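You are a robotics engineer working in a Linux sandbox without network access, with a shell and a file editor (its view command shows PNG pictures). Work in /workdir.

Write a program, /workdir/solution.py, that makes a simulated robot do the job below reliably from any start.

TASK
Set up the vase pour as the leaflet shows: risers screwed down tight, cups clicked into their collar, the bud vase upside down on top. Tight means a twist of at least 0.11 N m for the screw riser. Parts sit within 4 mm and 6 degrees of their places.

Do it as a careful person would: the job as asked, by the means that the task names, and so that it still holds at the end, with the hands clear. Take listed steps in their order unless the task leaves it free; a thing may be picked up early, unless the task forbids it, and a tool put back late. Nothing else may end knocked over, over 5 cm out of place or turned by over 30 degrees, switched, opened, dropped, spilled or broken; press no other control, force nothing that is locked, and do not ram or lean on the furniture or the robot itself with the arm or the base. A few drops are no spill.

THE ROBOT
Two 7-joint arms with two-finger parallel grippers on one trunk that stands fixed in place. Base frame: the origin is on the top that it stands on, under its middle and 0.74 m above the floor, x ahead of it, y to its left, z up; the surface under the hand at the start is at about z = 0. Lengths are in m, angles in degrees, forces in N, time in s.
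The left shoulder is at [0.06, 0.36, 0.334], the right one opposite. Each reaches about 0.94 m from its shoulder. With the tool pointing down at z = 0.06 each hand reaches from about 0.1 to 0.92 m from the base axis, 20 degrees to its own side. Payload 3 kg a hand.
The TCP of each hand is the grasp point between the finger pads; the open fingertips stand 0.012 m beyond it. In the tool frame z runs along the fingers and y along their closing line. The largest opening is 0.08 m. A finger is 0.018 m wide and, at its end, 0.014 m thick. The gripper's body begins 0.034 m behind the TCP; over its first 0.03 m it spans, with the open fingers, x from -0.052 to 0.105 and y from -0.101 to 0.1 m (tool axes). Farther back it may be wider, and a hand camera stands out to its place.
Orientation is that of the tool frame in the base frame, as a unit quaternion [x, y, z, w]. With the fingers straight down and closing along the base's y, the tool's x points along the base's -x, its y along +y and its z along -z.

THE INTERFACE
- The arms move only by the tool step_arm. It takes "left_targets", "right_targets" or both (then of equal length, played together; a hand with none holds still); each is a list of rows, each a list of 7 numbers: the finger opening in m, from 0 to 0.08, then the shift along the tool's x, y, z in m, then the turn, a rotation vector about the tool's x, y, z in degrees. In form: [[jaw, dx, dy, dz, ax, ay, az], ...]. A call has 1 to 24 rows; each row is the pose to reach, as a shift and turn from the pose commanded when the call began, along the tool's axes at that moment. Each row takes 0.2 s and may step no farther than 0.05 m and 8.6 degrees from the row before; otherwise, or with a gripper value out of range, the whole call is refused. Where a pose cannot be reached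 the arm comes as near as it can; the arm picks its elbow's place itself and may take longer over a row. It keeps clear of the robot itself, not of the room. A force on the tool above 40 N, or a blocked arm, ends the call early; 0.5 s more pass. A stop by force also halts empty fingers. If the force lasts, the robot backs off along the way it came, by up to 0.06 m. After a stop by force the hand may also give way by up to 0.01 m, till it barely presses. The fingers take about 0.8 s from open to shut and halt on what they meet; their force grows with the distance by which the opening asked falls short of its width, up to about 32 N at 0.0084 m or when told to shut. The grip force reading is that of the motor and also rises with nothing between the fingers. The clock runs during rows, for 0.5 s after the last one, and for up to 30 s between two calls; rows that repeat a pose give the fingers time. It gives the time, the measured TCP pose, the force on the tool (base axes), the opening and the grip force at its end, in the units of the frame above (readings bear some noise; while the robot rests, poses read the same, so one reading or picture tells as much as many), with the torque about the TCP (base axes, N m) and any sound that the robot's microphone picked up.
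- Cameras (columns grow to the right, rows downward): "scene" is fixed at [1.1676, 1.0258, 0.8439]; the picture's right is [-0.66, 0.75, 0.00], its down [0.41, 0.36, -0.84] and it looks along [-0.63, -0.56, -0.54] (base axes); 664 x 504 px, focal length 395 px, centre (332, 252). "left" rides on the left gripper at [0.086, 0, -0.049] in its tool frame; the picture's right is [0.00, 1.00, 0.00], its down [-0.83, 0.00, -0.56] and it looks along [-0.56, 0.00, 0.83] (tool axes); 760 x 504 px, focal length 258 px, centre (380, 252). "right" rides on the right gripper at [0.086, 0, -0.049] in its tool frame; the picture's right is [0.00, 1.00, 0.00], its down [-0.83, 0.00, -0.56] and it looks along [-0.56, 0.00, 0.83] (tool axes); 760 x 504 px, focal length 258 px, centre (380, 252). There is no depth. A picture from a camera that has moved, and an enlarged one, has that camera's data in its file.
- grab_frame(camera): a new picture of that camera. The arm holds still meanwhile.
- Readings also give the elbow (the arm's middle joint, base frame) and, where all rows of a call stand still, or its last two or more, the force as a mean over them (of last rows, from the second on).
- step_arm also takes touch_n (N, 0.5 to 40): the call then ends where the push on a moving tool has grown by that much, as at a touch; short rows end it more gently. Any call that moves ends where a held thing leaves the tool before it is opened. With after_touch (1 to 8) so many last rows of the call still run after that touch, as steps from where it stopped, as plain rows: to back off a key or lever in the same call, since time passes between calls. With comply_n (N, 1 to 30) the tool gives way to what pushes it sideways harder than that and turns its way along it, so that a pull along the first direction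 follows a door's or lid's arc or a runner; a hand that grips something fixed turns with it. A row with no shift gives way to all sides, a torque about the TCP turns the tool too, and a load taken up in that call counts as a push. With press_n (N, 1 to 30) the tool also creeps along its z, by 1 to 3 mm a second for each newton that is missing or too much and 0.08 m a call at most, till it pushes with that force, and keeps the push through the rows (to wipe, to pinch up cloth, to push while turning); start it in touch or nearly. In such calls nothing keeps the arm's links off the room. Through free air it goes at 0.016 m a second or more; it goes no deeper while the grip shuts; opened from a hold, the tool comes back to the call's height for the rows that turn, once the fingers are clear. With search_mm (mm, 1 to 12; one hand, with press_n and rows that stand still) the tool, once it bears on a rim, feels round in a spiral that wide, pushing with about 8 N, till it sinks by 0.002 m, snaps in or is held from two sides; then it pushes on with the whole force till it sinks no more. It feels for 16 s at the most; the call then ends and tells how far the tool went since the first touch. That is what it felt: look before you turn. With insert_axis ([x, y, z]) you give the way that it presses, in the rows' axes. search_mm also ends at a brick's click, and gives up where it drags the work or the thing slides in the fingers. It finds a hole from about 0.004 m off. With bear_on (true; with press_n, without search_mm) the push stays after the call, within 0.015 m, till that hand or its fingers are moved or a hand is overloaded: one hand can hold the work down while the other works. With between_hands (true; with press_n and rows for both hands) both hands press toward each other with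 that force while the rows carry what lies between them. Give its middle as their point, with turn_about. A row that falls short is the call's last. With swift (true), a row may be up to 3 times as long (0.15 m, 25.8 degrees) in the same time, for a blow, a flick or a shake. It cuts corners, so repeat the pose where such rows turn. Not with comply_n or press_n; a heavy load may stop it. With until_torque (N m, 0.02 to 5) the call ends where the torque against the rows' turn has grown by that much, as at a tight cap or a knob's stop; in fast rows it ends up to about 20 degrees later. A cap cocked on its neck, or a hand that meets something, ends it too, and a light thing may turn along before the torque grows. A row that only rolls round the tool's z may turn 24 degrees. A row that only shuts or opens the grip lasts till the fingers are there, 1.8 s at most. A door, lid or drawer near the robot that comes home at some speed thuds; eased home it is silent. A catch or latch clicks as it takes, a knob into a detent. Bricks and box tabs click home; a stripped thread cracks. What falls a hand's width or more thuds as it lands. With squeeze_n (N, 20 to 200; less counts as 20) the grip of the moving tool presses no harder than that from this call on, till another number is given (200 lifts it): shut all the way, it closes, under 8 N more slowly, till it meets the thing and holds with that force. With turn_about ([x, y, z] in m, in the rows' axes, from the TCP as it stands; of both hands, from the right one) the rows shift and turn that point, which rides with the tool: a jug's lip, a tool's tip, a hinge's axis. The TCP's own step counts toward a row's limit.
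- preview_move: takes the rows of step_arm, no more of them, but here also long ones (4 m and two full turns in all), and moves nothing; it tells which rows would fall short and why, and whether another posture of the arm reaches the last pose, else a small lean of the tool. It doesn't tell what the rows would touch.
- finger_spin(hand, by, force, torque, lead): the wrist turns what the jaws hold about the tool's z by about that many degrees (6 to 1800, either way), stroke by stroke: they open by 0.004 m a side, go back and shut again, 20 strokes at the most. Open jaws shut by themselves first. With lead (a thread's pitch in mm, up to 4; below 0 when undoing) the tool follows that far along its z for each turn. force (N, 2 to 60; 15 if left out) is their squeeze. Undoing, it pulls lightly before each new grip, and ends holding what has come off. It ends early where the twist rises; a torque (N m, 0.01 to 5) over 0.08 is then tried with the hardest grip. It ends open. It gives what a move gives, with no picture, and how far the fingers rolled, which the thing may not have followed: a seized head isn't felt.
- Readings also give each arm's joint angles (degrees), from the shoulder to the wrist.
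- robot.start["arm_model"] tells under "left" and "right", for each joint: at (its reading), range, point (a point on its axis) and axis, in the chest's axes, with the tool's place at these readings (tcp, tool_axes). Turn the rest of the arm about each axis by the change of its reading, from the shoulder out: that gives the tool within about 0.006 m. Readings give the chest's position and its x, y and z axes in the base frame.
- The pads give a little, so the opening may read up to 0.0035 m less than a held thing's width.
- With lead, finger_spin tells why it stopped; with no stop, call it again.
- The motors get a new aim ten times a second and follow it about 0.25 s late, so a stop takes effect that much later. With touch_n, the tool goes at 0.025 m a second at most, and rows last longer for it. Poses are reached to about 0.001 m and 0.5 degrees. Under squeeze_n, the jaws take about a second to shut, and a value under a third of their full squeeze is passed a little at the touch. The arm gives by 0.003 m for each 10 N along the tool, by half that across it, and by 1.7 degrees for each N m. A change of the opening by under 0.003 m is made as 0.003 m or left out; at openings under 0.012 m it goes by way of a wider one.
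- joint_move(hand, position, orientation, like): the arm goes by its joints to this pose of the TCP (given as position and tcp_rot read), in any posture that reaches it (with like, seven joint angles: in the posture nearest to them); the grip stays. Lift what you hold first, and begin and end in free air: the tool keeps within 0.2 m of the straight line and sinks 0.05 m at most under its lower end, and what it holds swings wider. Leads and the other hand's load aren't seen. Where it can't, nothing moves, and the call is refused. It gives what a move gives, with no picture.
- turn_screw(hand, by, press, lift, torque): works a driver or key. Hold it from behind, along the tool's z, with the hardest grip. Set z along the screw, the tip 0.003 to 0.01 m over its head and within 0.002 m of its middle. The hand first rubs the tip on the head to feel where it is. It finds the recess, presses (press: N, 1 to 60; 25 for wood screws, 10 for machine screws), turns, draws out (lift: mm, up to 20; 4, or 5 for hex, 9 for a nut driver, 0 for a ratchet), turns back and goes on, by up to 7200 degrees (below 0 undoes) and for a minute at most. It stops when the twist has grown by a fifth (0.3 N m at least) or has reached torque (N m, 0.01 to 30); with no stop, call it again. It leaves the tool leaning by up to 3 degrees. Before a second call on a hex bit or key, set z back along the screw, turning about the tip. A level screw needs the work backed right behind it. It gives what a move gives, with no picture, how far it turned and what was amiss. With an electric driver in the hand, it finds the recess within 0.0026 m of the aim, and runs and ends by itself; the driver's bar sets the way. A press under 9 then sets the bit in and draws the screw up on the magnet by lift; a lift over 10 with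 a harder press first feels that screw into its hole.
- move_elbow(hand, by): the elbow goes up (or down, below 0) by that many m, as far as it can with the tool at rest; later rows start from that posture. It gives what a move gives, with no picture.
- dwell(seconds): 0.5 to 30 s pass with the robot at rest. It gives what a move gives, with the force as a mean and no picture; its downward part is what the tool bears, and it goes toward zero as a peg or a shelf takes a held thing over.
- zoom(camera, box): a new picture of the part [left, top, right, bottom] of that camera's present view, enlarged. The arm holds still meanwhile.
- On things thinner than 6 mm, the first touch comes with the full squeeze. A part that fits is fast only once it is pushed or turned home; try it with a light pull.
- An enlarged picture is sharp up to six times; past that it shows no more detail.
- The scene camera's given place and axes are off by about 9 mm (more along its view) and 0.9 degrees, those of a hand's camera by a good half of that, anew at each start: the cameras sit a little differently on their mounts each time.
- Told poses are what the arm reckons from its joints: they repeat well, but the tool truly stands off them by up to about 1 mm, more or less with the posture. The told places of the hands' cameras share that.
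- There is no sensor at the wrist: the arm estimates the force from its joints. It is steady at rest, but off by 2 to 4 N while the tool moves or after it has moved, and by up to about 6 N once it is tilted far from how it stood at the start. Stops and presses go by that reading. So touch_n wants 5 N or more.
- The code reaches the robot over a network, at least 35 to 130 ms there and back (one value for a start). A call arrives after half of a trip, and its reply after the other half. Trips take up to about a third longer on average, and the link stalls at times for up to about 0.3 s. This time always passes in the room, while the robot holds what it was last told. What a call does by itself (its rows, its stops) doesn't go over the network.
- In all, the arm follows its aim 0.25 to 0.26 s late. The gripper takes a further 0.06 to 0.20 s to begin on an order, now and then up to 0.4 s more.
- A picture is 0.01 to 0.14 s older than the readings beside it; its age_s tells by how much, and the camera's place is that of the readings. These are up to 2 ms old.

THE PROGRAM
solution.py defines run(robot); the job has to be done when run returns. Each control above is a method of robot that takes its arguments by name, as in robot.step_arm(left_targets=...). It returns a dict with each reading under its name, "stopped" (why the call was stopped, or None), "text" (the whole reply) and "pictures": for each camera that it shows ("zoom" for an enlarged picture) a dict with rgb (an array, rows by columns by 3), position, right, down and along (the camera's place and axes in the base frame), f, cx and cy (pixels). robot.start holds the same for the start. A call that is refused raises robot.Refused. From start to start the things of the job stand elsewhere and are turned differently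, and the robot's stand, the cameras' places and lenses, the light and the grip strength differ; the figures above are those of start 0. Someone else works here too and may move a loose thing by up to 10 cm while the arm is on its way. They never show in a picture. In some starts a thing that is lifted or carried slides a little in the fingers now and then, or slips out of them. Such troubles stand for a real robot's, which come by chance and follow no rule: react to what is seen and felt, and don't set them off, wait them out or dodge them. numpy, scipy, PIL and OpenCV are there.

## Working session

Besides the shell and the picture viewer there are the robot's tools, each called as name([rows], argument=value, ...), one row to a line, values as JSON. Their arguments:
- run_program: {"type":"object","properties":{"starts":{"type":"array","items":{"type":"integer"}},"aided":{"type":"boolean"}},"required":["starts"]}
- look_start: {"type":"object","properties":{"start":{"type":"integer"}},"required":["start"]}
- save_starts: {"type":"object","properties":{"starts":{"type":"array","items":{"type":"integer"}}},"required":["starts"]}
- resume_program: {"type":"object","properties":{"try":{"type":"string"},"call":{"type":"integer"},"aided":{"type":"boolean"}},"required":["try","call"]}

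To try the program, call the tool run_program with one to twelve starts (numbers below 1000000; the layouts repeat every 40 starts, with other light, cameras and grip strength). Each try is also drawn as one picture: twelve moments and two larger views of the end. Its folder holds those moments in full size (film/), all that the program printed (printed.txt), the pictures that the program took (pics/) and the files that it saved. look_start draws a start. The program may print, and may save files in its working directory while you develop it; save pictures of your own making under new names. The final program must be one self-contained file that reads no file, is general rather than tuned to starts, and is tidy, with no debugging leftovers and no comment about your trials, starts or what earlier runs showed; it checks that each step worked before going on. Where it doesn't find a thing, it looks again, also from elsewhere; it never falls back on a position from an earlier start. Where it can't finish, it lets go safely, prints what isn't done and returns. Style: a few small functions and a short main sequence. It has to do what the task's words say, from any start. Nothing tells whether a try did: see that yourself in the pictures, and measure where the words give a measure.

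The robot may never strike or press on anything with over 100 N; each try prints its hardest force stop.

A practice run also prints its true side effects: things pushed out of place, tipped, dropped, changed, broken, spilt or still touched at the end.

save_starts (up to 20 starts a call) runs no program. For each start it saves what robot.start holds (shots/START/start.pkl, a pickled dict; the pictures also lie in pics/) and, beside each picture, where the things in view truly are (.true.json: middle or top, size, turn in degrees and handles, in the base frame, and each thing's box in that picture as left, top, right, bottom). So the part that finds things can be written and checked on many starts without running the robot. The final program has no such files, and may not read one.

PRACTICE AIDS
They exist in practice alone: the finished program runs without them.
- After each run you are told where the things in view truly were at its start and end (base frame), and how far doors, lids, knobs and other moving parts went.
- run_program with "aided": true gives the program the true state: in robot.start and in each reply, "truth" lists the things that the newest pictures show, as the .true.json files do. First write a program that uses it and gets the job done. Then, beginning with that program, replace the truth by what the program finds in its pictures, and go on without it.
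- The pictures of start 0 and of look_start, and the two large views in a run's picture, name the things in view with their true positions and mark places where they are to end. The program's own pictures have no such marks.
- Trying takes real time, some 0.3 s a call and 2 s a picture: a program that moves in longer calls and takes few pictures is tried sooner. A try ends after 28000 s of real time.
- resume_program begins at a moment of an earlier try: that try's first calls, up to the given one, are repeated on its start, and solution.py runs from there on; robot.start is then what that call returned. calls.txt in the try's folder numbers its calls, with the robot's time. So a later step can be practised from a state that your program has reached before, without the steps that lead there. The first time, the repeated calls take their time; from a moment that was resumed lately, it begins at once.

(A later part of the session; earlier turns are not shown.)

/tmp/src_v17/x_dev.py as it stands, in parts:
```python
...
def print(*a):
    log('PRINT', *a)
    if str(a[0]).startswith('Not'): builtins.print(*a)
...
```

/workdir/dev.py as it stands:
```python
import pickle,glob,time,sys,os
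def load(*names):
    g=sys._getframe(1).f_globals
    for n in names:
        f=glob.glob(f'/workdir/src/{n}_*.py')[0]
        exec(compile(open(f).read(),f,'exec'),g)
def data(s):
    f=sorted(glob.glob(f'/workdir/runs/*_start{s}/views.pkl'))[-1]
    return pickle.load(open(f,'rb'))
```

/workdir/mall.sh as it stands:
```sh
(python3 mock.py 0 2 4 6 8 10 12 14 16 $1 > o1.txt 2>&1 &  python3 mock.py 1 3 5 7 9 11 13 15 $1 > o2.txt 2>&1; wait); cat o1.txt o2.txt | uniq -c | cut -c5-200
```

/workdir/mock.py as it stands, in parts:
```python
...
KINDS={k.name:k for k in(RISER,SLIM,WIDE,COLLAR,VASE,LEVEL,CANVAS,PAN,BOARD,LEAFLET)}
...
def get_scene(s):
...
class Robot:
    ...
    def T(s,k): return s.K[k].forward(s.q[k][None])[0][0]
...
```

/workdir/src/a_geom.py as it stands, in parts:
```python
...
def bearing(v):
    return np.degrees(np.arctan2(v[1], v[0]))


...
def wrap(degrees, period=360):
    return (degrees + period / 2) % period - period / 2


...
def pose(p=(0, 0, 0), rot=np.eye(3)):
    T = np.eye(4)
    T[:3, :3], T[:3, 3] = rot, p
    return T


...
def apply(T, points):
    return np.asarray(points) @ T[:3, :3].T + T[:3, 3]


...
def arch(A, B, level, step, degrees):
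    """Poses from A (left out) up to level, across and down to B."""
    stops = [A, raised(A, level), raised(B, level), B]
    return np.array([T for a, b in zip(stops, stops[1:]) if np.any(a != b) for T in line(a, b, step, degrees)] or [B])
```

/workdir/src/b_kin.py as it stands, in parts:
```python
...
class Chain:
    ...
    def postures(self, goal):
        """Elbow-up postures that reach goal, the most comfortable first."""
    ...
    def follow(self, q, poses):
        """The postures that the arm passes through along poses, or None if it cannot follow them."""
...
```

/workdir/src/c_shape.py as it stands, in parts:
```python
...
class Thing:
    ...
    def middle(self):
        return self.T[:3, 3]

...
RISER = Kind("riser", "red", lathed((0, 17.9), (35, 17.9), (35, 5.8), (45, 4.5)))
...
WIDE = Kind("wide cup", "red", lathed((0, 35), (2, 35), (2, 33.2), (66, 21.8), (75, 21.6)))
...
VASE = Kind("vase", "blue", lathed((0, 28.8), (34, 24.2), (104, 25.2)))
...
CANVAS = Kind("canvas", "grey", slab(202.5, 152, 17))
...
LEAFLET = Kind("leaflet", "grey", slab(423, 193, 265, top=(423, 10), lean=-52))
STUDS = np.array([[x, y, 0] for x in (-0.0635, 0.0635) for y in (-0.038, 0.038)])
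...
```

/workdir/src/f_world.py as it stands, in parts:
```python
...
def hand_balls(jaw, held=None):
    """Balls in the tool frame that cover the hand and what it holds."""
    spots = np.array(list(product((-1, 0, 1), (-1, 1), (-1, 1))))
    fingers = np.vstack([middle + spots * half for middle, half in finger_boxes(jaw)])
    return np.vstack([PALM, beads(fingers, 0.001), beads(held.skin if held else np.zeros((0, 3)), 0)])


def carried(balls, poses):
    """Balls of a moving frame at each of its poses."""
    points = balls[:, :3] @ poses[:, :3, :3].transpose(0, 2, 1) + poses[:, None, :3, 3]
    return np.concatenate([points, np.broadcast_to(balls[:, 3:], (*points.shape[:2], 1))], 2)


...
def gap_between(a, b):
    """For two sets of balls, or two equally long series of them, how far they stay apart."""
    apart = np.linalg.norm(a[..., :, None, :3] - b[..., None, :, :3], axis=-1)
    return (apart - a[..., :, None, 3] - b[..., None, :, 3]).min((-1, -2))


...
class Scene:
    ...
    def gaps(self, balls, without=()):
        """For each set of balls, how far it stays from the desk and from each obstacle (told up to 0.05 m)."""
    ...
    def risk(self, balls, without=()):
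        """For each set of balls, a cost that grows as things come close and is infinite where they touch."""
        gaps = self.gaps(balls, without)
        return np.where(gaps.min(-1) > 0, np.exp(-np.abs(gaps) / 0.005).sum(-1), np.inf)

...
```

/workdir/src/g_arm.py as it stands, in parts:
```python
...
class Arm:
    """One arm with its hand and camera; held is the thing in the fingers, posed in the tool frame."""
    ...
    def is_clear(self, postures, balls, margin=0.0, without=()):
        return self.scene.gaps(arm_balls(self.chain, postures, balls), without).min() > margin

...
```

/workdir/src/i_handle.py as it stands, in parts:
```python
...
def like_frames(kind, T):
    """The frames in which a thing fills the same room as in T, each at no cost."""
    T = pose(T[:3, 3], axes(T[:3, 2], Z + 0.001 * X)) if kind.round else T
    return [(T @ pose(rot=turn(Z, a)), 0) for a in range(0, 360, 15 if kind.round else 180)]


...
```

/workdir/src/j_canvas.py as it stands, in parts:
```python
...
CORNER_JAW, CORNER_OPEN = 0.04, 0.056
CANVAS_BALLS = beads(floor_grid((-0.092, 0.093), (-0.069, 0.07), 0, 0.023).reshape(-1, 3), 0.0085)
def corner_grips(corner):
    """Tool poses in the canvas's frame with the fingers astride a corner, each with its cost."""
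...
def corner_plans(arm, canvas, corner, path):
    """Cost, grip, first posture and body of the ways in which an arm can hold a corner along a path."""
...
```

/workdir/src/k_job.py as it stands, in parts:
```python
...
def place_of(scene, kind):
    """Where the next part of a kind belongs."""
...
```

```bash
cd /workdir && time bash mall.sh -v > o.txt; grep -v "pick\|glide True" o.txt; grep -c "glide True" o.txt
```

```text
  1       glide False top 0.000 goal 0.072 tilt 45 t 0.1
  1       glide False top 0.000 goal 0.072 tilt 52 t 0.2
  1       glide False top 0.000 goal 0.050 tilt 59 t 0.0
  1    carry 0.09 turn 118 [([0.51, 0.21], 15, 'out'), ([0.65, 0.4], 15, 'out')] t 8
  1 0 sim 1156 s, calls 289, pics 88, cpu 29 built 10
  1 Traceback (most recent call last):
  1   File "/workdir/mock.py", line 99, in <module>
  1     try: trial(int(s),'-v' in sys.argv)
  1          ~~~~~^^^^^^^^^^^^^^^^^^^^^^^^^
  1   File "/workdir/mock.py", line 66, in trial
  1     sc0=get_scene(s); _,_,start=data(s); R=Robot(start); R.arms={}
  1   File "/workdir/mock.py", line 14, in get_scene
  1     map_room(sc,sides[0]+sides[1],[View.of(p,OPEN,*F[sd]) for sd,tag,p in out if tag=='cal'])
  1     ~~~~~~~~^^^^^^^^^^^^^^^^^^^^^^^^^^^^^^^^^^^^^^^^^^^^^^^^^^^^^^^^^^^^^^^^^^^^^^^^^^^^^^^^^
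  1   File "/workdir/src/h_survey.py", line 50, in map_room
  1     pan = find_pan(views)
  1   File "/workdir/src/h_survey.py", line 35, in find_pan
  1     for pan in search(PAN, 1, views):
  1                ~~~~~~^^^^^^^^^^^^^^^
  1   File "/workdir/src/e_see.py", line 154, in search
  1     best, backing = best_fit(kind, starts, views, rays, free, doubt)
  1                     ~~~~~~~~^^^^^^^^^^^^^^^^^^^^^^^^^^^^^^^^^^^^^^^^
  1   File "/workdir/src/e_see.py", line 67, in best_fit
  1     return max(((thing, support(thing, views, rays)) for thing in fits), key=lambda pair: pair[1] - doubt(pair[0]))
  1   File "/workdir/src/e_see.py", line 67, in <genexpr>
  1     return max(((thing, support(thing, views, rays)) for thing in fits), key=lambda pair: pair[1] - doubt(pair[0]))
  1                         ~~~~~~~^^^^^^^^^^^^^^^^^^^^
  1   File "/workdir/src/e_see.py", line 60, in support
  1     near = rays_near(thing, rays, 2000)
  1   File "/workdir/src/e_see.py", line 23, in rays_near
  1     off = np.linalg.norm(np.cross(thing.middle - rays[:, :3], rays[:, 3:6]), axis=1)
  1                                                  ~~~~^^^^^^^
  1 TypeError: 'NoneType' object is not subscriptable
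  1 Traceback (most recent call last):
  1   File "/workdir/mock.py", line 99, in <module>
  1     try: trial(int(s),'-v' in sys.argv)
  1          ~~~~~^^^^^^^^^^^^^^^^^^^^^^^^^
  1   File "/workdir/mock.py", line 66, in trial
  1     sc0=get_scene(s); _,_,start=data(s); R=Robot(start); R.arms={}
  1   File "/workdir/mock.py", line 14, in get_scene
  1     map_room(sc,sides[0]+sides[1],[View.of(p,OPEN,*F[sd]) for sd,tag,p in out if tag=='cal'])
  1     ~~~~~~~~^^^^^^^^^^^^^^^^^^^^^^^^^^^^^^^^^^^^^^^^^^^^^^^^^^^^^^^^^^^^^^^^^^^^^^^^^^^^^^^^^
  1   File "/workdir/src/h_survey.py", line 50, in map_room
  1     pan = find_pan(views)
  1   File "/workdir/src/h_survey.py", line 35, in find_pan
  1     for pan in search(PAN, 1, views):
  1                ~~~~~~^^^^^^^^^^^^^^^
  1   File "/workdir/src/e_see.py", line 154, in search
  1     best, backing = best_fit(kind, starts, views, rays, free, doubt)
  1                     ~~~~~~~~^^^^^^^^^^^^^^^^^^^^^^^^^^^^^^^^^^^^^^^^
  1   File "/workdir/src/e_see.py", line 67, in best_fit
  1     return max(((thing, support(thing, views, rays)) for thing in fits), key=lambda pair: pair[1] - doubt(pair[0]))
  1   File "/workdir/src/e_see.py", line 67, in <genexpr>
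  1     return max(((thing, support(thing, views, rays)) for thing in fits), key=lambda pair: pair[1] - doubt(pair[0]))
  1                         ~~~~~~~^^^^^^^^^^^^^^^^^^^^
  1   File "/workdir/src/e_see.py", line 60, in support
  1     near = rays_near(thing, rays, 2000)
  1   File "/workdir/src/e_see.py", line 23, in rays_near
  1     off = np.linalg.norm(np.cross(thing.middle - rays[:, :3], rays[:, 3:6]), axis=1)
  1                                                  ~~~~^^^^^^^
  1 TypeError: 'NoneType' object is not subscriptable
  1 Traceback (most recent call last):
  1   File "/workdir/mock.py", line 99, in <module>
  1     try: trial(int(s),'-v' in sys.argv)
  1          ~~~~~^^^^^^^^^^^^^^^^^^^^^^^^^
  1   File "/workdir/mock.py", line 66, in trial
  1     sc0=get_scene(s); _,_,start=data(s); R=Robot(start); R.arms={}
  1   File "/workdir/mock.py", line 14, in get_scene
  1     map_room(sc,sides[0]+sides[1],[View.of(p,OPEN,*F[sd]) for sd,tag,p in out if tag=='cal'])
  1     ~~~~~~~~^^^^^^^^^^^^^^^^^^^^^^^^^^^^^^^^^^^^^^^^^^^^^^^^^^^^^^^^^^^^^^^^^^^^^^^^^^^^^^^^^
  1   File "/workdir/src/h_survey.py", line 50, in map_room
  1     pan = find_pan(views)
  1   File "/workdir/src/h_survey.py", line 35, in find_pan
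  1     for pan in search(PAN, 1, views):
  1                ~~~~~~^^^^^^^^^^^^^^^
  1   File "/workdir/src/e_see.py", line 154, in search
  1     best, backing = best_fit(kind, starts, views, rays, free, doubt)
  1                     ~~~~~~~~^^^^^^^^^^^^^^^^^^^^^^^^^^^^^^^^^^^^^^^^
  1   File "/workdir/src/e_see.py", line 67, in best_fit
  1     return max(((thing, support(thing, views, rays)) for thing in fits), key=lambda pair: pair[1] - doubt(pair[0]))
  1   File "/workdir/src/e_see.py", line 67, in <genexpr>
  1     return max(((thing, support(thing, views, rays)) for thing in fits), key=lambda pair: pair[1] - doubt(pair[0]))
  1                         ~~~~~~~^^^^^^^^^^^^^^^^^^^^
  1   File "/workdir/src/e_see.py", line 60, in support
  1     near = rays_near(thing, rays, 2000)
  1   File "/workdir/src/e_see.py", line 23, in rays_near
  1     off = np.linalg.norm(np.cross(thing.middle - rays[:, :3], rays[:, 3:6]), axis=1)
  1                                                  ~~~~^^^^^^^
  1 TypeError: 'NoneType' object is not subscriptable
  1 Traceback (most recent call last):
  1   File "/workdir/mock.py", line 99, in <module>
  1     try: trial(int(s),'-v' in sys.argv)
  1          ~~~~~^^^^^^^^^^^^^^^^^^^^^^^^^
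  1   File "/workdir/mock.py", line 66, in trial
  1     sc0=get_scene(s); _,_,start=data(s); R=Robot(start); R.arms={}
  1   File "/workdir/mock.py", line 14, in get_scene
  1     map_room(sc,sides[0]+sides[1],[View.of(p,OPEN,*F[sd]) for sd,tag,p in out if tag=='cal'])
  1     ~~~~~~~~^^^^^^^^^^^^^^^^^^^^^^^^^^^^^^^^^^^^^^^^^^^^^^^^^^^^^^^^^^^^^^^^^^^^^^^^^^^^^^^^^
  1   File "/workdir/src/h_survey.py", line 50, in map_room
  1     pan = find_pan(views)
  1   File "/workdir/src/h_survey.py", line 35, in find_pan
  1     for pan in search(PAN, 1, views):
  1                ~~~~~~^^^^^^^^^^^^^^^
  1   File "/workdir/src/e_see.py", line 154, in search
  1     best, backing = best_fit(kind, starts, views, rays, free, doubt)
  1                     ~~~~~~~~^^^^^^^^^^^^^^^^^^^^^^^^^^^^^^^^^^^^^^^^
  1   File "/workdir/src/e_see.py", line 67, in best_fit
  1     return max(((thing, support(thing, views, rays)) for thing in fits), key=lambda pair: pair[1] - doubt(pair[0]))
  1   File "/workdir/src/e_see.py", line 67, in <genexpr>
  1     return max(((thing, support(thing, views, rays)) for thing in fits), key=lambda pair: pair[1] - doubt(pair[0]))
  1                         ~~~~~~~^^^^^^^^^^^^^^^^^^^^
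  1   File "/workdir/src/e_see.py", line 60, in support
  1     near = rays_near(thing, rays, 2000)
  1   File "/workdir/src/e_see.py", line 23, in rays_near
  1     off = np.linalg.norm(np.cross(thing.middle - rays[:, :3], rays[:, 3:6]), axis=1)
  1                                                  ~~~~^^^^^^^
  1 TypeError: 'NoneType' object is not subscriptable
  1 Traceback (most recent call last):
  1   File "/workdir/mock.py", line 99, in <module>
  1     try: trial(int(s),'-v' in sys.argv)
  1          ~~~~~^^^^^^^^^^^^^^^^^^^^^^^^^
  1   File "/workdir/mock.py", line 66, in trial
  1     sc0=get_scene(s); _,_,start=data(s); R=Robot(start); R.arms={}
  1   File "/workdir/mock.py", line 14, in get_scene
  1     map_room(sc,sides[0]+sides[1],[View.of(p,OPEN,*F[sd]) for sd,tag,p in out if tag=='cal'])
  1     ~~~~~~~~^^^^^^^^^^^^^^^^^^^^^^^^^^^^^^^^^^^^^^^^^^^^^^^^^^^^^^^^^^^^^^^^^^^^^^^^^^^^^^^^^
  1   File "/workdir/src/h_survey.py", line 50, in map_room
  1     pan = find_pan(views)
  1   File "/workdir/src/h_survey.py", line 35, in find_pan
  1     for pan in search(PAN, 1, views):
  1                ~~~~~~^^^^^^^^^^^^^^^
  1   File "/workdir/src/e_see.py", line 154, in search
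  1     best, backing = best_fit(kind, starts, views, rays, free, doubt)
  1                     ~~~~~~~~^^^^^^^^^^^^^^^^^^^^^^^^^^^^^^^^^^^^^^^^
  1   File "/workdir/src/e_see.py", line 67, in best_fit
  1     return max(((thing, support(thing, views, rays)) for thing in fits), key=lambda pair: pair[1] - doubt(pair[0]))
  1   File "/workdir/src/e_see.py", line 67, in <genexpr>
  1     return max(((thing, support(thing, views, rays)) for thing in fits), key=lambda pair: pair[1] - doubt(pair[0]))
  1                         ~~~~~~~^^^^^^^^^^^^^^^^^^^^
  1   File "/workdir/src/e_see.py", line 60, in support
  1     near = rays_near(thing, rays, 2000)
  1   File "/workdir/src/e_see.py", line 23, in rays_near
  1     off = np.linalg.norm(np.cross(thing.middle - rays[:, :3], rays[:, 3:6]), axis=1)
  1                                                  ~~~~^^^^^^^
  1 TypeError: 'NoneType' object is not subscriptable
  1 Traceback (most recent call last):
  1   File "/workdir/mock.py", line 99, in <module>
  1     try: trial(int(s),'-v' in sys.argv)
  1          ~~~~~^^^^^^^^^^^^^^^^^^^^^^^^^
  1   File "/workdir/mock.py", line 66, in trial
  1     sc0=get_scene(s); _,_,start=data(s); R=Robot(start); R.arms={}
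  1   File "/workdir/mock.py", line 14, in get_scene
  1     map_room(sc,sides[0]+sides[1],[View.of(p,OPEN,*F[sd]) for sd,tag,p in out if tag=='cal'])
  1     ~~~~~~~~^^^^^^^^^^^^^^^^^^^^^^^^^^^^^^^^^^^^^^^^^^^^^^^^^^^^^^^^^^^^^^^^^^^^^^^^^^^^^^^^^
  1   File "/workdir/src/h_survey.py", line 50, in map_room
  1     pan = find_pan(views)
  1   File "/workdir/src/h_survey.py", line 35, in find_pan
  1     for pan in search(PAN, 1, views):
  1                ~~~~~~^^^^^^^^^^^^^^^
  1   File "/workdir/src/e_see.py", line 154, in search
  1     best, backing = best_fit(kind, starts, views, rays, free, doubt)
  1                     ~~~~~~~~^^^^^^^^^^^^^^^^^^^^^^^^^^^^^^^^^^^^^^^^
  1   File "/workdir/src/e_see.py", line 67, in best_fit
  1     return max(((thing, support(thing, views, rays)) for thing in fits), key=lambda pair: pair[1] - doubt(pair[0]))
  1   File "/workdir/src/e_see.py", line 67, in <genexpr>
  1     return max(((thing, support(thing, views, rays)) for thing in fits), key=lambda pair: pair[1] - doubt(pair[0]))
  1                         ~~~~~~~^^^^^^^^^^^^^^^^^^^^
  1   File "/workdir/src/e_see.py", line 60, in support
  1     near = rays_near(thing, rays, 2000)
  1   File "/workdir/src/e_see.py", line 23, in rays_near
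  1     off = np.linalg.norm(np.cross(thing.middle - rays[:, :3], rays[:, 3:6]), axis=1)
  1                                                  ~~~~^^^^^^^
  1 TypeError: 'NoneType' object is not subscriptable
  1    carry 0.09 turn 90 [([0.57, 0.16], 15, 'out'), ([0.7, 0.35], 15, 'out')] t 6
  1       glide False top 0.000 goal 0.104 tilt 0 t 0.2
  1       glide False top 0.000 goal 0.187 tilt 0 t 0.7
  1       glide False top 0.000 goal 0.323 tilt 90 t 0.1
  1 14 sim 1144 s, calls 289, pics 88, cpu 23 built 10
  1 Traceback (most recent call last):
  1   File "/workdir/mock.py", line 99, in <module>
  1     try: trial(int(s),'-v' in sys.argv)
  1          ~~~~~^^^^^^^^^^^^^^^^^^^^^^^^^
  1   File "/workdir/mock.py", line 66, in trial
  1     sc0=get_scene(s); _,_,start=data(s); R=Robot(start); R.arms={}
  1   File "/workdir/mock.py", line 14, in get_scene
  1     map_room(sc,sides[0]+sides[1],[View.of(p,OPEN,*F[sd]) for sd,tag,p in out if tag=='cal'])
  1     ~~~~~~~~^^^^^^^^^^^^^^^^^^^^^^^^^^^^^^^^^^^^^^^^^^^^^^^^^^^^^^^^^^^^^^^^^^^^^^^^^^^^^^^^^
  1   File "/workdir/src/h_survey.py", line 50, in map_room
  1     pan = find_pan(views)
  1   File "/workdir/src/h_survey.py", line 35, in find_pan
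  1     for pan in search(PAN, 1, views):
  1                ~~~~~~^^^^^^^^^^^^^^^
  1   File "/workdir/src/e_see.py", line 154, in search
  1     best, backing = best_fit(kind, starts, views, rays, free, doubt)
  1                     ~~~~~~~~^^^^^^^^^^^^^^^^^^^^^^^^^^^^^^^^^^^^^^^^
  1   File "/workdir/src/e_see.py", line 67, in best_fit
  1     return max(((thing, support(thing, views, rays)) for thing in fits), key=lambda pair: pair[1] - doubt(pair[0]))
  1   File "/workdir/src/e_see.py", line 67, in <genexpr>
  1     return max(((thing, support(thing, views, rays)) for thing in fits), key=lambda pair: pair[1] - doubt(pair[0]))
  1                         ~~~~~~~^^^^^^^^^^^^^^^^^^^^
  1   File "/workdir/src/e_see.py", line 60, in support
  1     near = rays_near(thing, rays, 2000)
  1   File "/workdir/src/e_see.py", line 23, in rays_near
  1     off = np.linalg.norm(np.cross(thing.middle - rays[:, :3], rays[:, 3:6]), axis=1)
  1                                                  ~~~~^^^^^^^
  1 TypeError: 'NoneType' object is not subscriptable
  1 1 from truth bud vase [0.334, 0.379, 0.061] 0
  1    carry 0.09 turn -75 [([0.43, 0.25], 5, 'out'), ([0.57, 0.44], 15, 'in')] t 4
  1       glide False top 0.000 goal 0.322 tilt 97 t 0.2
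  1 1 sim 1117 s, calls 267, pics 81, cpu 19 built 10
  1 Traceback (most recent call last):
  1   File "/workdir/mock.py", line 99, in <module>
  1     try: trial(int(s),'-v' in sys.argv)
  1          ~~~~~^^^^^^^^^^^^^^^^^^^^^^^^^
  1   File "/workdir/mock.py", line 66, in trial
  1     sc0=get_scene(s); _,_,start=data(s); R=Robot(start); R.arms={}
  1   File "/workdir/mock.py", line 14, in get_scene
  1     map_room(sc,sides[0]+sides[1],[View.of(p,OPEN,*F[sd]) for sd,tag,p in out if tag=='cal'])
  1     ~~~~~~~~^^^^^^^^^^^^^^^^^^^^^^^^^^^^^^^^^^^^^^^^^^^^^^^^^^^^^^^^^^^^^^^^^^^^^^^^^^^^^^^^^
  1   File "/workdir/src/h_survey.py", line 50, in map_room
  1     pan = find_pan(views)
  1   File "/workdir/src/h_survey.py", line 35, in find_pan
  1     for pan in search(PAN, 1, views):
  1                ~~~~~~^^^^^^^^^^^^^^^
  1   File "/workdir/src/e_see.py", line 154, in search
  1     best, backing = best_fit(kind, starts, views, rays, free, doubt)
  1                     ~~~~~~~~^^^^^^^^^^^^^^^^^^^^^^^^^^^^^^^^^^^^^^^^
  1   File "/workdir/src/e_see.py", line 67, in best_fit
  1     return max(((thing, support(thing, views, rays)) for thing in fits), key=lambda pair: pair[1] - doubt(pair[0]))
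  1   File "/workdir/src/e_see.py", line 67, in <genexpr>
  1     return max(((thing, support(thing, views, rays)) for thing in fits), key=lambda pair: pair[1] - doubt(pair[0]))
  1                         ~~~~~~~^^^^^^^^^^^^^^^^^^^^
  1   File "/workdir/src/e_see.py", line 60, in support
  1     near = rays_near(thing, rays, 2000)
  1   File "/workdir/src/e_see.py", line 23, in rays_near
  1     off = np.linalg.norm(np.cross(thing.middle - rays[:, :3], rays[:, 3:6]), axis=1)
  1                                                  ~~~~^^^^^^^
  1 TypeError: 'NoneType' object is not subscriptable
  1 Traceback (most recent call last):
  1   File "/workdir/mock.py", line 99, in <module>
  1     try: trial(int(s),'-v' in sys.argv)
  1          ~~~~~^^^^^^^^^^^^^^^^^^^^^^^^^
  1   File "/workdir/mock.py", line 66, in trial
  1     sc0=get_scene(s); _,_,start=data(s); R=Robot(start); R.arms={}
  1   File "/workdir/mock.py", line 14, in get_scene
  1     map_room(sc,sides[0]+sides[1],[View.of(p,OPEN,*F[sd]) for sd,tag,p in out if tag=='cal'])
  1     ~~~~~~~~^^^^^^^^^^^^^^^^^^^^^^^^^^^^^^^^^^^^^^^^^^^^^^^^^^^^^^^^^^^^^^^^^^^^^^^^^^^^^^^^^
  1   File "/workdir/src/h_survey.py", line 50, in map_room
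  1     pan = find_pan(views)
  1   File "/workdir/src/h_survey.py", line 35, in find_pan
  1     for pan in search(PAN, 1, views):
  1                ~~~~~~^^^^^^^^^^^^^^^
  1   File "/workdir/src/e_see.py", line 154, in search
  1     best, backing = best_fit(kind, starts, views, rays, free, doubt)
  1                     ~~~~~~~~^^^^^^^^^^^^^^^^^^^^^^^^^^^^^^^^^^^^^^^^
  1   File "/workdir/src/e_see.py", line 67, in best_fit
  1     return max(((thing, support(thing, views, rays)) for thing in fits), key=lambda pair: pair[1] - doubt(pair[0]))
  1   File "/workdir/src/e_see.py", line 67, in <genexpr>
  1     return max(((thing, support(thing, views, rays)) for thing in fits), key=lambda pair: pair[1] - doubt(pair[0]))
  1                         ~~~~~~~^^^^^^^^^^^^^^^^^^^^
  1   File "/workdir/src/e_see.py", line 60, in support
  1     near = rays_near(thing, rays, 2000)
  1   File "/workdir/src/e_see.py", line 23, in rays_near
  1     off = np.linalg.norm(np.cross(thing.middle - rays[:, :3], rays[:, 3:6]), axis=1)
  1                                                  ~~~~^^^^^^^
  1 TypeError: 'NoneType' object is not subscriptable
  1 Traceback (most recent call last):
  1   File "/workdir/mock.py", line 99, in <module>
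  1     try: trial(int(s),'-v' in sys.argv)
  1          ~~~~~^^^^^^^^^^^^^^^^^^^^^^^^^
  1   File "/workdir/mock.py", line 66, in trial
  1     sc0=get_scene(s); _,_,start=data(s); R=Robot(start); R.arms={}
  1   File "/workdir/mock.py", line 14, in get_scene
  1     map_room(sc,sides[0]+sides[1],[View.of(p,OPEN,*F[sd]) for sd,tag,p in out if tag=='cal'])
  1     ~~~~~~~~^^^^^^^^^^^^^^^^^^^^^^^^^^^^^^^^^^^^^^^^^^^^^^^^^^^^^^^^^^^^^^^^^^^^^^^^^^^^^^^^^
  1   File "/workdir/src/h_survey.py", line 50, in map_room
  1     pan = find_pan(views)
  1   File "/workdir/src/h_survey.py", line 35, in find_pan
  1     for pan in search(PAN, 1, views):
  1                ~~~~~~^^^^^^^^^^^^^^^
  1   File "/workdir/src/e_see.py", line 154, in search
  1     best, backing = best_fit(kind, starts, views, rays, free, doubt)
  1                     ~~~~~~~~^^^^^^^^^^^^^^^^^^^^^^^^^^^^^^^^^^^^^^^^
  1   File "/workdir/src/e_see.py", line 67, in best_fit
  1     return max(((thing, support(thing, views, rays)) for thing in fits), key=lambda pair: pair[1] - doubt(pair[0]))
  1   File "/workdir/src/e_see.py", line 67, in <genexpr>
  1     return max(((thing, support(thing, views, rays)) for thing in fits), key=lambda pair: pair[1] - doubt(pair[0]))
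  1                         ~~~~~~~^^^^^^^^^^^^^^^^^^^^
  1   File "/workdir/src/e_see.py", line 60, in support
  1     near = rays_near(thing, rays, 2000)
  1   File "/workdir/src/e_see.py", line 23, in rays_near
  1     off = np.linalg.norm(np.cross(thing.middle - rays[:, :3], rays[:, 3:6]), axis=1)
  1                                                  ~~~~^^^^^^^
  1 TypeError: 'NoneType' object is not subscriptable
  1 Traceback (most recent call last):
  1   File "/workdir/mock.py", line 99, in <module>
  1     try: trial(int(s),'-v' in sys.argv)
  1          ~~~~~^^^^^^^^^^^^^^^^^^^^^^^^^
  1   File "/workdir/mock.py", line 66, in trial
  1     sc0=get_scene(s); _,_,start=data(s); R=Robot(start); R.arms={}
  1   File "/workdir/mock.py", line 14, in get_scene
  1     map_room(sc,sides[0]+sides[1],[View.of(p,OPEN,*F[sd]) for sd,tag,p in out if tag=='cal'])
  1     ~~~~~~~~^^^^^^^^^^^^^^^^^^^^^^^^^^^^^^^^^^^^^^^^^^^^^^^^^^^^^^^^^^^^^^^^^^^^^^^^^^^^^^^^^
  1   File "/workdir/src/h_survey.py", line 50, in map_room
  1     pan = find_pan(views)
  1   File "/workdir/src/h_survey.py", line 35, in find_pan
  1     for pan in search(PAN, 1, views):
  1                ~~~~~~^^^^^^^^^^^^^^^
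  1   File "/workdir/src/e_see.py", line 154, in search
  1     best, backing = best_fit(kind, starts, views, rays, free, doubt)
  1                     ~~~~~~~~^^^^^^^^^^^^^^^^^^^^^^^^^^^^^^^^^^^^^^^^
  1   File "/workdir/src/e_see.py", line 67, in best_fit
  1     return max(((thing, support(thing, views, rays)) for thing in fits), key=lambda pair: pair[1] - doubt(pair[0]))
  1   File "/workdir/src/e_see.py", line 67, in <genexpr>
  1     return max(((thing, support(thing, views, rays)) for thing in fits), key=lambda pair: pair[1] - doubt(pair[0]))
  1                         ~~~~~~~^^^^^^^^^^^^^^^^^^^^
  1   File "/workdir/src/e_see.py", line 60, in support
  1     near = rays_near(thing, rays, 2000)
  1   File "/workdir/src/e_see.py", line 23, in rays_near
  1     off = np.linalg.norm(np.cross(thing.middle - rays[:, :3], rays[:, 3:6]), axis=1)
  1                                                  ~~~~^^^^^^^
  1 TypeError: 'NoneType' object is not subscriptable
  1 Traceback (most recent call last):
  1   File "/workdir/mock.py", line 99, in <module>
  1     try: trial(int(s),'-v' in sys.argv)
  1          ~~~~~^^^^^^^^^^^^^^^^^^^^^^^^^
  1   File "/workdir/mock.py", line 66, in trial
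  1     sc0=get_scene(s); _,_,start=data(s); R=Robot(start); R.arms={}
  1   File "/workdir/mock.py", line 14, in get_scene
  1     map_room(sc,sides[0]+sides[1],[View.of(p,OPEN,*F[sd]) for sd,tag,p in out if tag=='cal'])
  1     ~~~~~~~~^^^^^^^^^^^^^^^^^^^^^^^^^^^^^^^^^^^^^^^^^^^^^^^^^^^^^^^^^^^^^^^^^^^^^^^^^^^^^^^^^
  1   File "/workdir/src/h_survey.py", line 50, in map_room
  1     pan = find_pan(views)
  1   File "/workdir/src/h_survey.py", line 35, in find_pan
  1     for pan in search(PAN, 1, views):
  1                ~~~~~~^^^^^^^^^^^^^^^
  1   File "/workdir/src/e_see.py", line 154, in search
  1     best, backing = best_fit(kind, starts, views, rays, free, doubt)
  1                     ~~~~~~~~^^^^^^^^^^^^^^^^^^^^^^^^^^^^^^^^^^^^^^^^
  1   File "/workdir/src/e_see.py", line 67, in best_fit
  1     return max(((thing, support(thing, views, rays)) for thing in fits), key=lambda pair: pair[1] - doubt(pair[0]))
  1   File "/workdir/src/e_see.py", line 67, in <genexpr>
  1     return max(((thing, support(thing, views, rays)) for thing in fits), key=lambda pair: pair[1] - doubt(pair[0]))
  1                         ~~~~~~~^^^^^^^^^^^^^^^^^^^^
  1   File "/workdir/src/e_see.py", line 60, in support
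  1     near = rays_near(thing, rays, 2000)
  1   File "/workdir/src/e_see.py", line 23, in rays_near
  1     off = np.linalg.norm(np.cross(thing.middle - rays[:, :3], rays[:, 3:6]), axis=1)
  1                                                  ~~~~^^^^^^^
  1 TypeError: 'NoneType' object is not subscriptable
  1 Traceback (most recent call last):
  1   File "/workdir/mock.py", line 99, in <module>
  1     try: trial(int(s),'-v' in sys.argv)
  1          ~~~~~^^^^^^^^^^^^^^^^^^^^^^^^^
  1   File "/workdir/mock.py", line 66, in trial
  1     sc0=get_scene(s); _,_,start=data(s); R=Robot(start); R.arms={}
  1   File "/workdir/mock.py", line 14, in get_scene
  1     map_room(sc,sides[0]+sides[1],[View.of(p,OPEN,*F[sd]) for sd,tag,p in out if tag=='cal'])
  1     ~~~~~~~~^^^^^^^^^^^^^^^^^^^^^^^^^^^^^^^^^^^^^^^^^^^^^^^^^^^^^^^^^^^^^^^^^^^^^^^^^^^^^^^^^
  1   File "/workdir/src/h_survey.py", line 50, in map_room
  1     pan = find_pan(views)
  1   File "/workdir/src/h_survey.py", line 35, in find_pan
  1     for pan in search(PAN, 1, views):
  1                ~~~~~~^^^^^^^^^^^^^^^
  1   File "/workdir/src/e_see.py", line 154, in search
  1     best, backing = best_fit(kind, starts, views, rays, free, doubt)
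  1                     ~~~~~~~~^^^^^^^^^^^^^^^^^^^^^^^^^^^^^^^^^^^^^^^^
  1   File "/workdir/src/e_see.py", line 67, in best_fit
  1     return max(((thing, support(thing, views, rays)) for thing in fits), key=lambda pair: pair[1] - doubt(pair[0]))
  1   File "/workdir/src/e_see.py", line 67, in <genexpr>
  1     return max(((thing, support(thing, views, rays)) for thing in fits), key=lambda pair: pair[1] - doubt(pair[0]))
  1                         ~~~~~~~^^^^^^^^^^^^^^^^^^^^
  1   File "/workdir/src/e_see.py", line 60, in support
  1     near = rays_near(thing, rays, 2000)
  1   File "/workdir/src/e_see.py", line 23, in rays_near
  1     off = np.linalg.norm(np.cross(thing.middle - rays[:, :3], rays[:, 3:6]), axis=1)
  1                                                  ~~~~^^^^^^^
  1 TypeError: 'NoneType' object is not subscriptable
  1 Traceback (most recent call last):
  1   File "/workdir/mock.py", line 99, in <module>
  1     try: trial(int(s),'-v' in sys.argv)
  1          ~~~~~^^^^^^^^^^^^^^^^^^^^^^^^^
  1   File "/workdir/mock.py", line 66, in trial
  1     sc0=get_scene(s); _,_,start=data(s); R=Robot(start); R.arms={}
  1   File "/workdir/mock.py", line 14, in get_scene
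  1     map_room(sc,sides[0]+sides[1],[View.of(p,OPEN,*F[sd]) for sd,tag,p in out if tag=='cal'])
  1     ~~~~~~~~^^^^^^^^^^^^^^^^^^^^^^^^^^^^^^^^^^^^^^^^^^^^^^^^^^^^^^^^^^^^^^^^^^^^^^^^^^^^^^^^^
  1   File "/workdir/src/h_survey.py", line 50, in map_room
  1     pan = find_pan(views)
  1   File "/workdir/src/h_survey.py", line 35, in find_pan
  1     for pan in search(PAN, 1, views):
  1                ~~~~~~^^^^^^^^^^^^^^^
  1   File "/workdir/src/e_see.py", line 154, in search
  1     best, backing = best_fit(kind, starts, views, rays, free, doubt)
  1                     ~~~~~~~~^^^^^^^^^^^^^^^^^^^^^^^^^^^^^^^^^^^^^^^^
  1   File "/workdir/src/e_see.py", line 67, in best_fit
  1     return max(((thing, support(thing, views, rays)) for thing in fits), key=lambda pair: pair[1] - doubt(pair[0]))
  1   File "/workdir/src/e_see.py", line 67, in <genexpr>
  1     return max(((thing, support(thing, views, rays)) for thing in fits), key=lambda pair: pair[1] - doubt(pair[0]))
  1                         ~~~~~~~^^^^^^^^^^^^^^^^^^^^
  1   File "/workdir/src/e_see.py", line 60, in support
  1     near = rays_near(thing, rays, 2000)
  1   File "/workdir/src/e_see.py", line 23, in rays_near
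  1     off = np.linalg.norm(np.cross(thing.middle - rays[:, :3], rays[:, 3:6]), axis=1)
  1                                                  ~~~~^^^^^^^
  1 TypeError: 'NoneType' object is not subscriptable
22
real	1m3.705s
user	1m32.766s
sys	0m0.727s
```

```bash
cd /workdir && cat > scenes.py <<'EOF'
import sys; from mock import *
for s in sys.argv[1:]: get_scene(int(s))
EOF
(python3 scenes.py 2 4 6 8 10 12 16 2>&1 | tail -20 & python3 scenes.py 3 5 7 9 11 13 15 2>&1 | tail -20; wait); time bash mall.sh -v > o.txt; grep -v "pick\|glide True" o.txt | head -90; grep -c "glide True" o.txt
```

```text
5 from truth wide cup [0.329, 0.37, 0.038] 0
  1       glide False top 0.000 goal 0.072 tilt 45 t 0.1
  1       glide False top 0.000 goal 0.072 tilt 52 t 0.3
  1       glide False top 0.000 goal 0.050 tilt 59 t 0.0
  1    carry 0.09 turn 118 [([0.51, 0.21], 15, 'out'), ([0.65, 0.4], 15, 'out')] t 9
  1 0 sim 1156 s, calls 289, pics 88, cpu 32 built 10
  1       glide False top 0.000 goal 0.072 tilt 38 t 0.3
  1       glide False top 0.000 goal 0.060 tilt 45 t 0.5
  1    carry 0.09 turn 95 [([0.56, 0.26], 15, 'out'), ([0.7, 0.44], 15, 'out')] t 7
  1       glide False top 0.000 goal 0.322 tilt 97 t 0.2
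  1 2 sim 1168 s, calls 302, pics 95, cpu 26 built 10
  1 Setback: no room to handle the riser
  1       glide False top 0.000 goal 0.077 tilt 52 t 0.0
  1 Setback: no room to carry the canvas
  1    carry 0.09 turn 1 [([0.57, 0.29], 25, 'out'), ([0.7, 0.48], 15, 'out')] t 10
  1 4 sim 1261 s, calls 352, pics 113, cpu 54 built 10
  1 Setback: no room to handle the riser
  1    carry 0.115 turn 74 [([0.6, 0.16], 15, 'out'), ([0.7, 0.37], 15, 'out')] t 11
  1 Setback: no room to handle the level
  1 6 sim 1178 s, calls 304, pics 101, cpu 31 built 10
  1       glide False top 0.000 goal 0.077 tilt 45 t 0.1
  1    carry 0.115 turn 104 [([0.56, 0.24], 15, 'out'), ([0.73, 0.4], 5, 'out')] t 11
  1       glide False top 0.000 goal 0.322 tilt 97 t 0.2
  1 8 sim 1169 s, calls 301, pics 95, cpu 28 built 10
  1    carry 0.115 turn 75 [([0.51, 0.22], 15, 'out'), ([0.65, 0.41], 15, 'out')] t 11
  1       glide False top 0.000 goal 0.323 tilt 90 t 0.5
  1 10 sim 1151 s, calls 292, pics 88, cpu 25 built 10
  1       glide False top 0.000 goal 0.057 tilt 44 t 0.0
  1    carry 0.09 turn -6 [([0.53, 0.22], 5, 'out'), ([0.66, 0.41], 25, 'in')] t 4
  1       glide False top 0.000 goal 0.322 tilt 97 t 0.1
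  1 12 sim 1170 s, calls 302, pics 95, cpu 20 built 10
  1    carry 0.09 turn 90 [([0.57, 0.16], 15, 'out'), ([0.7, 0.35], 15, 'out')] t 6
  1       glide False top 0.000 goal 0.104 tilt 0 t 0.2
  1       glide False top 0.000 goal 0.187 tilt 0 t 0.5
  1       glide False top 0.000 goal 0.323 tilt 90 t 0.1
  1 14 sim 1144 s, calls 289, pics 88, cpu 24 built 10
  1 Setback: no room to handle the riser
  1 Setback: no room to handle the riser
  1       glide False top 0.000 goal 0.040 tilt 37 t 0.5
  1 Setback: no room to handle the riser
  1 Setback: no room to handle the riser
  1    carry 0.09 turn 77 [([0.59, 0.13], 15, 'out'), ([0.71, 0.33], 15, 'out')] t 7
  1       glide False top 0.000 goal 0.187 tilt 10 t 0.5
  1 16 sim 1269 s, calls 361, pics 124, cpu 37 built 10
  1    carry 0.09 turn -75 [([0.43, 0.25], 5, 'out'), ([0.57, 0.44], 15, 'in')] t 5
  1       glide False top 0.000 goal 0.322 tilt 97 t 0.2
  1 1 sim 1117 s, calls 267, pics 81, cpu 20 built 10
  1 Setback: no room to handle the riser
  1       glide False top 0.000 goal 0.077 tilt 45 t 0.2
  1    carry 0.09 turn 1 [([0.56, 0.26], 5, 'out'), ([0.7, 0.45], 25, 'in')] t 4
  1       glide False top 0.000 goal 0.187 tilt 0 t 0.4
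  1 3 sim 1203 s, calls 323, pics 104, cpu 32 built 10
  1       glide False top 0.000 goal 0.076 tilt 67 t 0.7
  1       glide False top 0.000 goal 0.072 tilt 45 t 0.1
  1    carry 0.09 turn 74 [([0.52, 0.21], 15, 'out'), ([0.65, 0.41], 15, 'out')] t 7
  1       glide False top 0.000 goal 0.247 tilt 68 t 0.3
  1       glide False top 0.000 goal 0.322 tilt 97 t 0.2
  1 5 sim 1145 s, calls 285, pics 81, cpu 28 built 10
  1       glide False top 0.000 goal 0.071 tilt 67 t 0.1
  1 Setback: no room to carry the canvas
  1 Setback: no free spot for the vase
  1 Setback: no room to carry the canvas
  1 Setback: no free spot for the vase
  1 Setback: no room to carry the canvas
  1 Setback: no free spot for the vase
  1 Setback: no room to carry the canvas
  1 Setback: no free spot for the vase
  1 Setback: no room to carry the canvas
  1 Not done: canvas, level, wide cup, collar, slim cup, vase
  1 7 sim 985 s, calls 187, pics 70, cpu 78 built 4
  1 Setback: no room to handle the riser
  1    carry 0.145 turn 83 [([0.57, 0.26], 5, 'out'), ([0.7, 0.45], 25, 'in')] t 12
  1       glide False top 0.000 goal 0.146 tilt 0 t 0.3
  1       glide False top 0.000 goal 0.187 tilt 10 t 0.3
  1       glide False top 0.000 goal 0.247 tilt 68 t 0.1
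  1       glide False top 0.000 goal 0.322 tilt 97 t 0.1
  1 9 sim 1195 s, calls 320, pics 104, cpu 33 built 10
  1 Setback: no room to handle the riser
  1    carry 0.09 turn -0 [([0.48, 0.16], 5, 'out'), ([0.62, 0.35], 25, 'in')] t 3
  1 11 sim 1198 s, calls 317, pics 104, cpu 23 built 10
  1    carry 0.115 turn 102 [([0.51, 0.21], 5, 'out'), ([0.65, 0.39], 15, 'out')] t 12
  1       glide False top 0.000 goal 0.246 tilt 75 t 0.2
  1       glide False top 0.000 goal 0.322 tilt 97 t 0.2
  1 13 sim 1137 s, calls 280, pics 81, cpu 31 built 10
  1       glide False top 0.000 goal 0.071 tilt 60 t 0.1
  1 Setback: no room to handle the riser
  1 Setback: no room to handle the riser
  1 Setback: no room to handle the riser
  1       glide False top 0.000 goal 0.049 tilt 23 t 0.2
  1    carry 0.09 turn 2 [([0.58, 0.15], 15, 'out'), ([0.72, 0.33], 15, 'out')] t 7
  1 15 sim 1245 s, calls 351, pics 115, cpu 31 built 10
150
real	4m38.189s
user	8m58.996s
sys	0m0.880s
```

```bash
cd /workdir && cat > t21.py <<'EOF'
from mock import *
import collections
def setup(s):
    sc=get_scene(s); _,_,start=data(s); R=Robot(start)
    for t in [*sc.loose,sc.pan,*sc.boards]: t.kind=KINDS[t.kind.name]
    arms=[Arm(R,k,sc) for k in('right','left')]; arms[0].other,arms[1].other=arms[::-1]
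    sc.loose=[t for t in sc.loose if t.kind is not RISER]
    sc.built=[Thing(RISER,pose(apply(sc.pan.T,st)*(X+Y)+Z*0.035)) for st in STUDS]
    return sc,arms
if __name__=='__main__':
  for s in map(int,sys.argv[1:]):
    sc,arms=setup(s); canvas=[t for t in sc.loose if t.kind is CANVAS][0]; place=place_of(sc,CANVAS)
    print(s,'canvas',canvas.middle.round(3),round(bearing(canvas.T[:3,0])),'pan',sc.pan.middle.round(3),round(bearing(sc.pan.T[:3,0])),[(t.kind.name,t.middle.round(3).tolist()) for t in sc.loose+sc.fixed[:1] if t.kind in(WIDE,VASE,LEAFLET)])
    for height in(0.09,0.145):
      for (goal,_),(a,b) in product(like_frames(CANVAS,place),product((-1,1),repeat=2)):
        corner,path=a*X+b*Y,arch(canvas.T,goal,height,0.02,5)
        if (canvas.T[:3,:3]@corner)[1]<0:
            out=[]; P=[]
            for arm,side in zip(arms,(1,-1)):
                c=collections.Counter(); balls=hand_balls(CORNER_OPEN)
                for grip,cost in corner_grips(side*corner):
                    r=sc.risk(carried(balls,path[[0,-1]]@grip),[canvas])
                    if r.max()==np.inf: c['hand%d'%r.argmax()]+=1; continue
                    ps=arm.chain.postures(canvas.T@grip)
                    if not ps: c['noreach']+=1; continue
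                    for q in ps:
                        f=arm.chain.follow(q,path@grip)
                        c['follow' if f is None else 'ok' if arm.is_clear(f,balls,without=[canvas]) else 'hit']+=1
                out.append((apply(canvas.T,CANVAS.half*side*corner)[:2].round(2).tolist(),dict(c))); P.append(corner_plans(arm,canvas,side*corner,path))
            print('  h',height,'turn %.0f'%wrap(bearing(goal[:3,0])-bearing(canvas.T[:3,0])),'cgap %.3f'%sc.gaps(carried(CANVAS_BALLS,path[2:-2]),[canvas]).min(),out,'gap',max([round(gap_between(r[3],l[3]).min(),3) for r,l in product(*P)],default=None))
EOF
python3 t21.py 7 4 9
```

```text
7 canvas [0.635 0.35  0.046] 90 pan [0.593 0.061 0.01 ] -24 [('wide cup', [0.383, 0.379, 0.038]), ('vase', [0.494, 0.3, 0.062])]
  h 0.09 turn -115 cgap 0.023 [([0.71, 0.25], {'noreach': 20}), ([0.56, 0.45], {'ok': 88, 'follow': 34})] gap None
  h 0.09 turn -115 cgap 0.023 [([0.56, 0.25], {'hand0': 20}), ([0.71, 0.45], {'ok': 80, 'hit': 3, 'follow': 57})] gap None
  h 0.09 turn 65 cgap -0.008 [([0.71, 0.25], {'noreach': 20}), ([0.56, 0.45], {'follow': 71, 'hit': 51})] gap None
  h 0.09 turn 65 cgap -0.008 [([0.56, 0.25], {'hand0': 20}), ([0.71, 0.45], {'hit': 26, 'follow': 27, 'hand1': 6, 'ok': 45})] gap None
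  h 0.145 turn -115 cgap 0.026 [([0.71, 0.25], {'noreach': 20}), ([0.56, 0.45], {'ok': 88, 'follow': 34})] gap None
  h 0.145 turn -115 cgap 0.026 [([0.56, 0.25], {'hand0': 20}), ([0.71, 0.45], {'ok': 78, 'hit': 3, 'follow': 59})] gap None
  h 0.145 turn 65 cgap 0.022 [([0.71, 0.25], {'noreach': 20}), ([0.56, 0.45], {'follow': 70, 'ok': 38, 'hit': 14})] gap None
  h 0.145 turn 65 cgap 0.022 [([0.56, 0.25], {'hand0': 20}), ([0.71, 0.45], {'ok': 59, 'follow': 30, 'hit': 9, 'hand1': 6})] gap None
4 canvas [0.638 0.387 0.047] 93 pan [0.546 0.072 0.01 ] 94 [('wide cup', [0.377, 0.448, 0.038]), ('vase', [0.454, 0.306, 0.062])]
  h 0.09 turn 1 cgap 0.024 [([0.72, 0.29], {'noreach': 20}), ([0.56, 0.48], {'follow': 23, 'hit': 90, 'ok': 8})] gap None
  h 0.09 turn 1 cgap 0.024 [([0.57, 0.28], {'hand0': 12, 'noreach': 8}), ([0.71, 0.49], {'ok': 138, 'follow': 2})] gap None
  h 0.09 turn -179 cgap 0.006 [([0.72, 0.29], {'noreach': 20}), ([0.56, 0.48], {'ok': 81, 'follow': 40})] gap None
  h 0.09 turn -179 cgap 0.006 [([0.57, 0.28], {'hand0': 12, 'noreach': 8}), ([0.71, 0.49], {'ok': 53, 'hit': 3, 'follow': 84})] gap None
  h 0.145 turn 1 cgap 0.026 [([0.72, 0.29], {'noreach': 20}), ([0.56, 0.48], {'follow': 25, 'ok': 90, 'hit': 6})] gap None
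  h 0.145 turn 1 cgap 0.026 [([0.57, 0.28], {'hand0': 12, 'noreach': 8}), ([0.71, 0.49], {'ok': 139, 'follow': 1})] gap None
  h 0.145 turn -179 cgap 0.025 [([0.72, 0.29], {'noreach': 20}), ([0.56, 0.48], {'ok': 81, 'follow': 40})] gap None
  h 0.145 turn -179 cgap 0.025 [([0.57, 0.28], {'hand0': 12, 'noreach': 8}), ([0.71, 0.49], {'ok': 53, 'hit': 3, 'follow': 84})] gap None
9 canvas [0.635 0.354 0.046] 91 pan [0.596 0.051 0.01 ] -5 [('wide cup', [0.464, 0.489, 0.042]), ('vase', [0.478, 0.24, 0.061])]
  h 0.09 turn -97 cgap 0.015 [([0.71, 0.26], {'noreach': 20}), ([0.56, 0.45], {'ok': 79, 'follow': 10, 'hand0': 5})] gap None
  h 0.09 turn -97 cgap 0.015 [([0.56, 0.25], {'hand0': 15, 'hit': 14, 'noreach': 3}), ([0.71, 0.46], {'ok': 72, 'follow': 68})] gap None
  h 0.09 turn 83 cgap -0.007 [([0.71, 0.26], {'noreach': 20}), ([0.56, 0.45], {'follow': 49, 'hit': 40, 'hand0': 5})] gap None
  h 0.09 turn 83 cgap -0.007 [([0.56, 0.25], {'hand0': 15, 'follow': 14, 'noreach': 3}), ([0.71, 0.46], {'follow': 39, 'hit': 32, 'hand1': 9, 'ok': 6})] gap None
  h 0.145 turn -97 cgap 0.026 [([0.71, 0.26], {'noreach': 20}), ([0.56, 0.45], {'ok': 85, 'follow': 11, 'hand0': 4})] gap None
  h 0.145 turn -97 cgap 0.026 [([0.56, 0.25], {'hand0': 12, 'ok': 15, 'hit': 5, 'noreach': 4, 'hand1': 1}), ([0.71, 0.46], {'ok': 72, 'follow': 68})] gap -0.096
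  h 0.145 turn 83 cgap 0.023 [([0.71, 0.26], {'noreach': 20}), ([0.56, 0.45], {'follow': 53, 'ok': 35, 'hit': 8, 'hand0': 4})] gap None
  h 0.145 turn 83 cgap 0.023 [([0.56, 0.25], {'hand0': 12, 'follow': 20, 'noreach': 4, 'ok': 5, 'hit': 2}), ([0.71, 0.46], {'follow': 41, 'ok': 25, 'hit': 11, 'hand1': 9})] gap 0.102
```

look_start(start=7)

```text
clock: 0.0
left_position: [0.5962, 0.1682, 0.2616]
left_tcp_rot: [0.0, 1.0, 0.0, 0.0]
left_force: [0.0, 0.0, 0.0]
left_wrist_torque: [0.0, 0.0, 0.0]
left_width: 0.08
left_finger_force: 0.1
left_joint angles: [14.8, 8.1, 5.1, 119.2, -0.9, 52.7, 20.3]
left_elbow: [0.1799, 0.3207, 0.6349]
right_position: [0.4475, -0.2928, 0.2597]
right_tcp_rot: [-0.001, 1.0, 0.0, 0.0]
right_force: [0.0, 0.0, 0.0]
right_wrist_torque: [0.0, 0.0, 0.0]
right_width: 0.08
right_finger_force: 0.0
right_joint angles: [4.2, -21.4, 5.7, 152.6, 2.8, 48.6, 7.7]
right_elbow: [0.0211, -0.355, 0.658]
chest position: [-0.0, 0.0, 0.3339]
chest axes: [[1.0, 0.0004, 0.0], [-0.0004, 1.0, 0.0], [0.0, 0.0, 1.0]]
pictures: runs/018_start7/pics/000_scene.png, runs/018_start7/pics/000_right.png, runs/018_start7/pics/000_left.png
```

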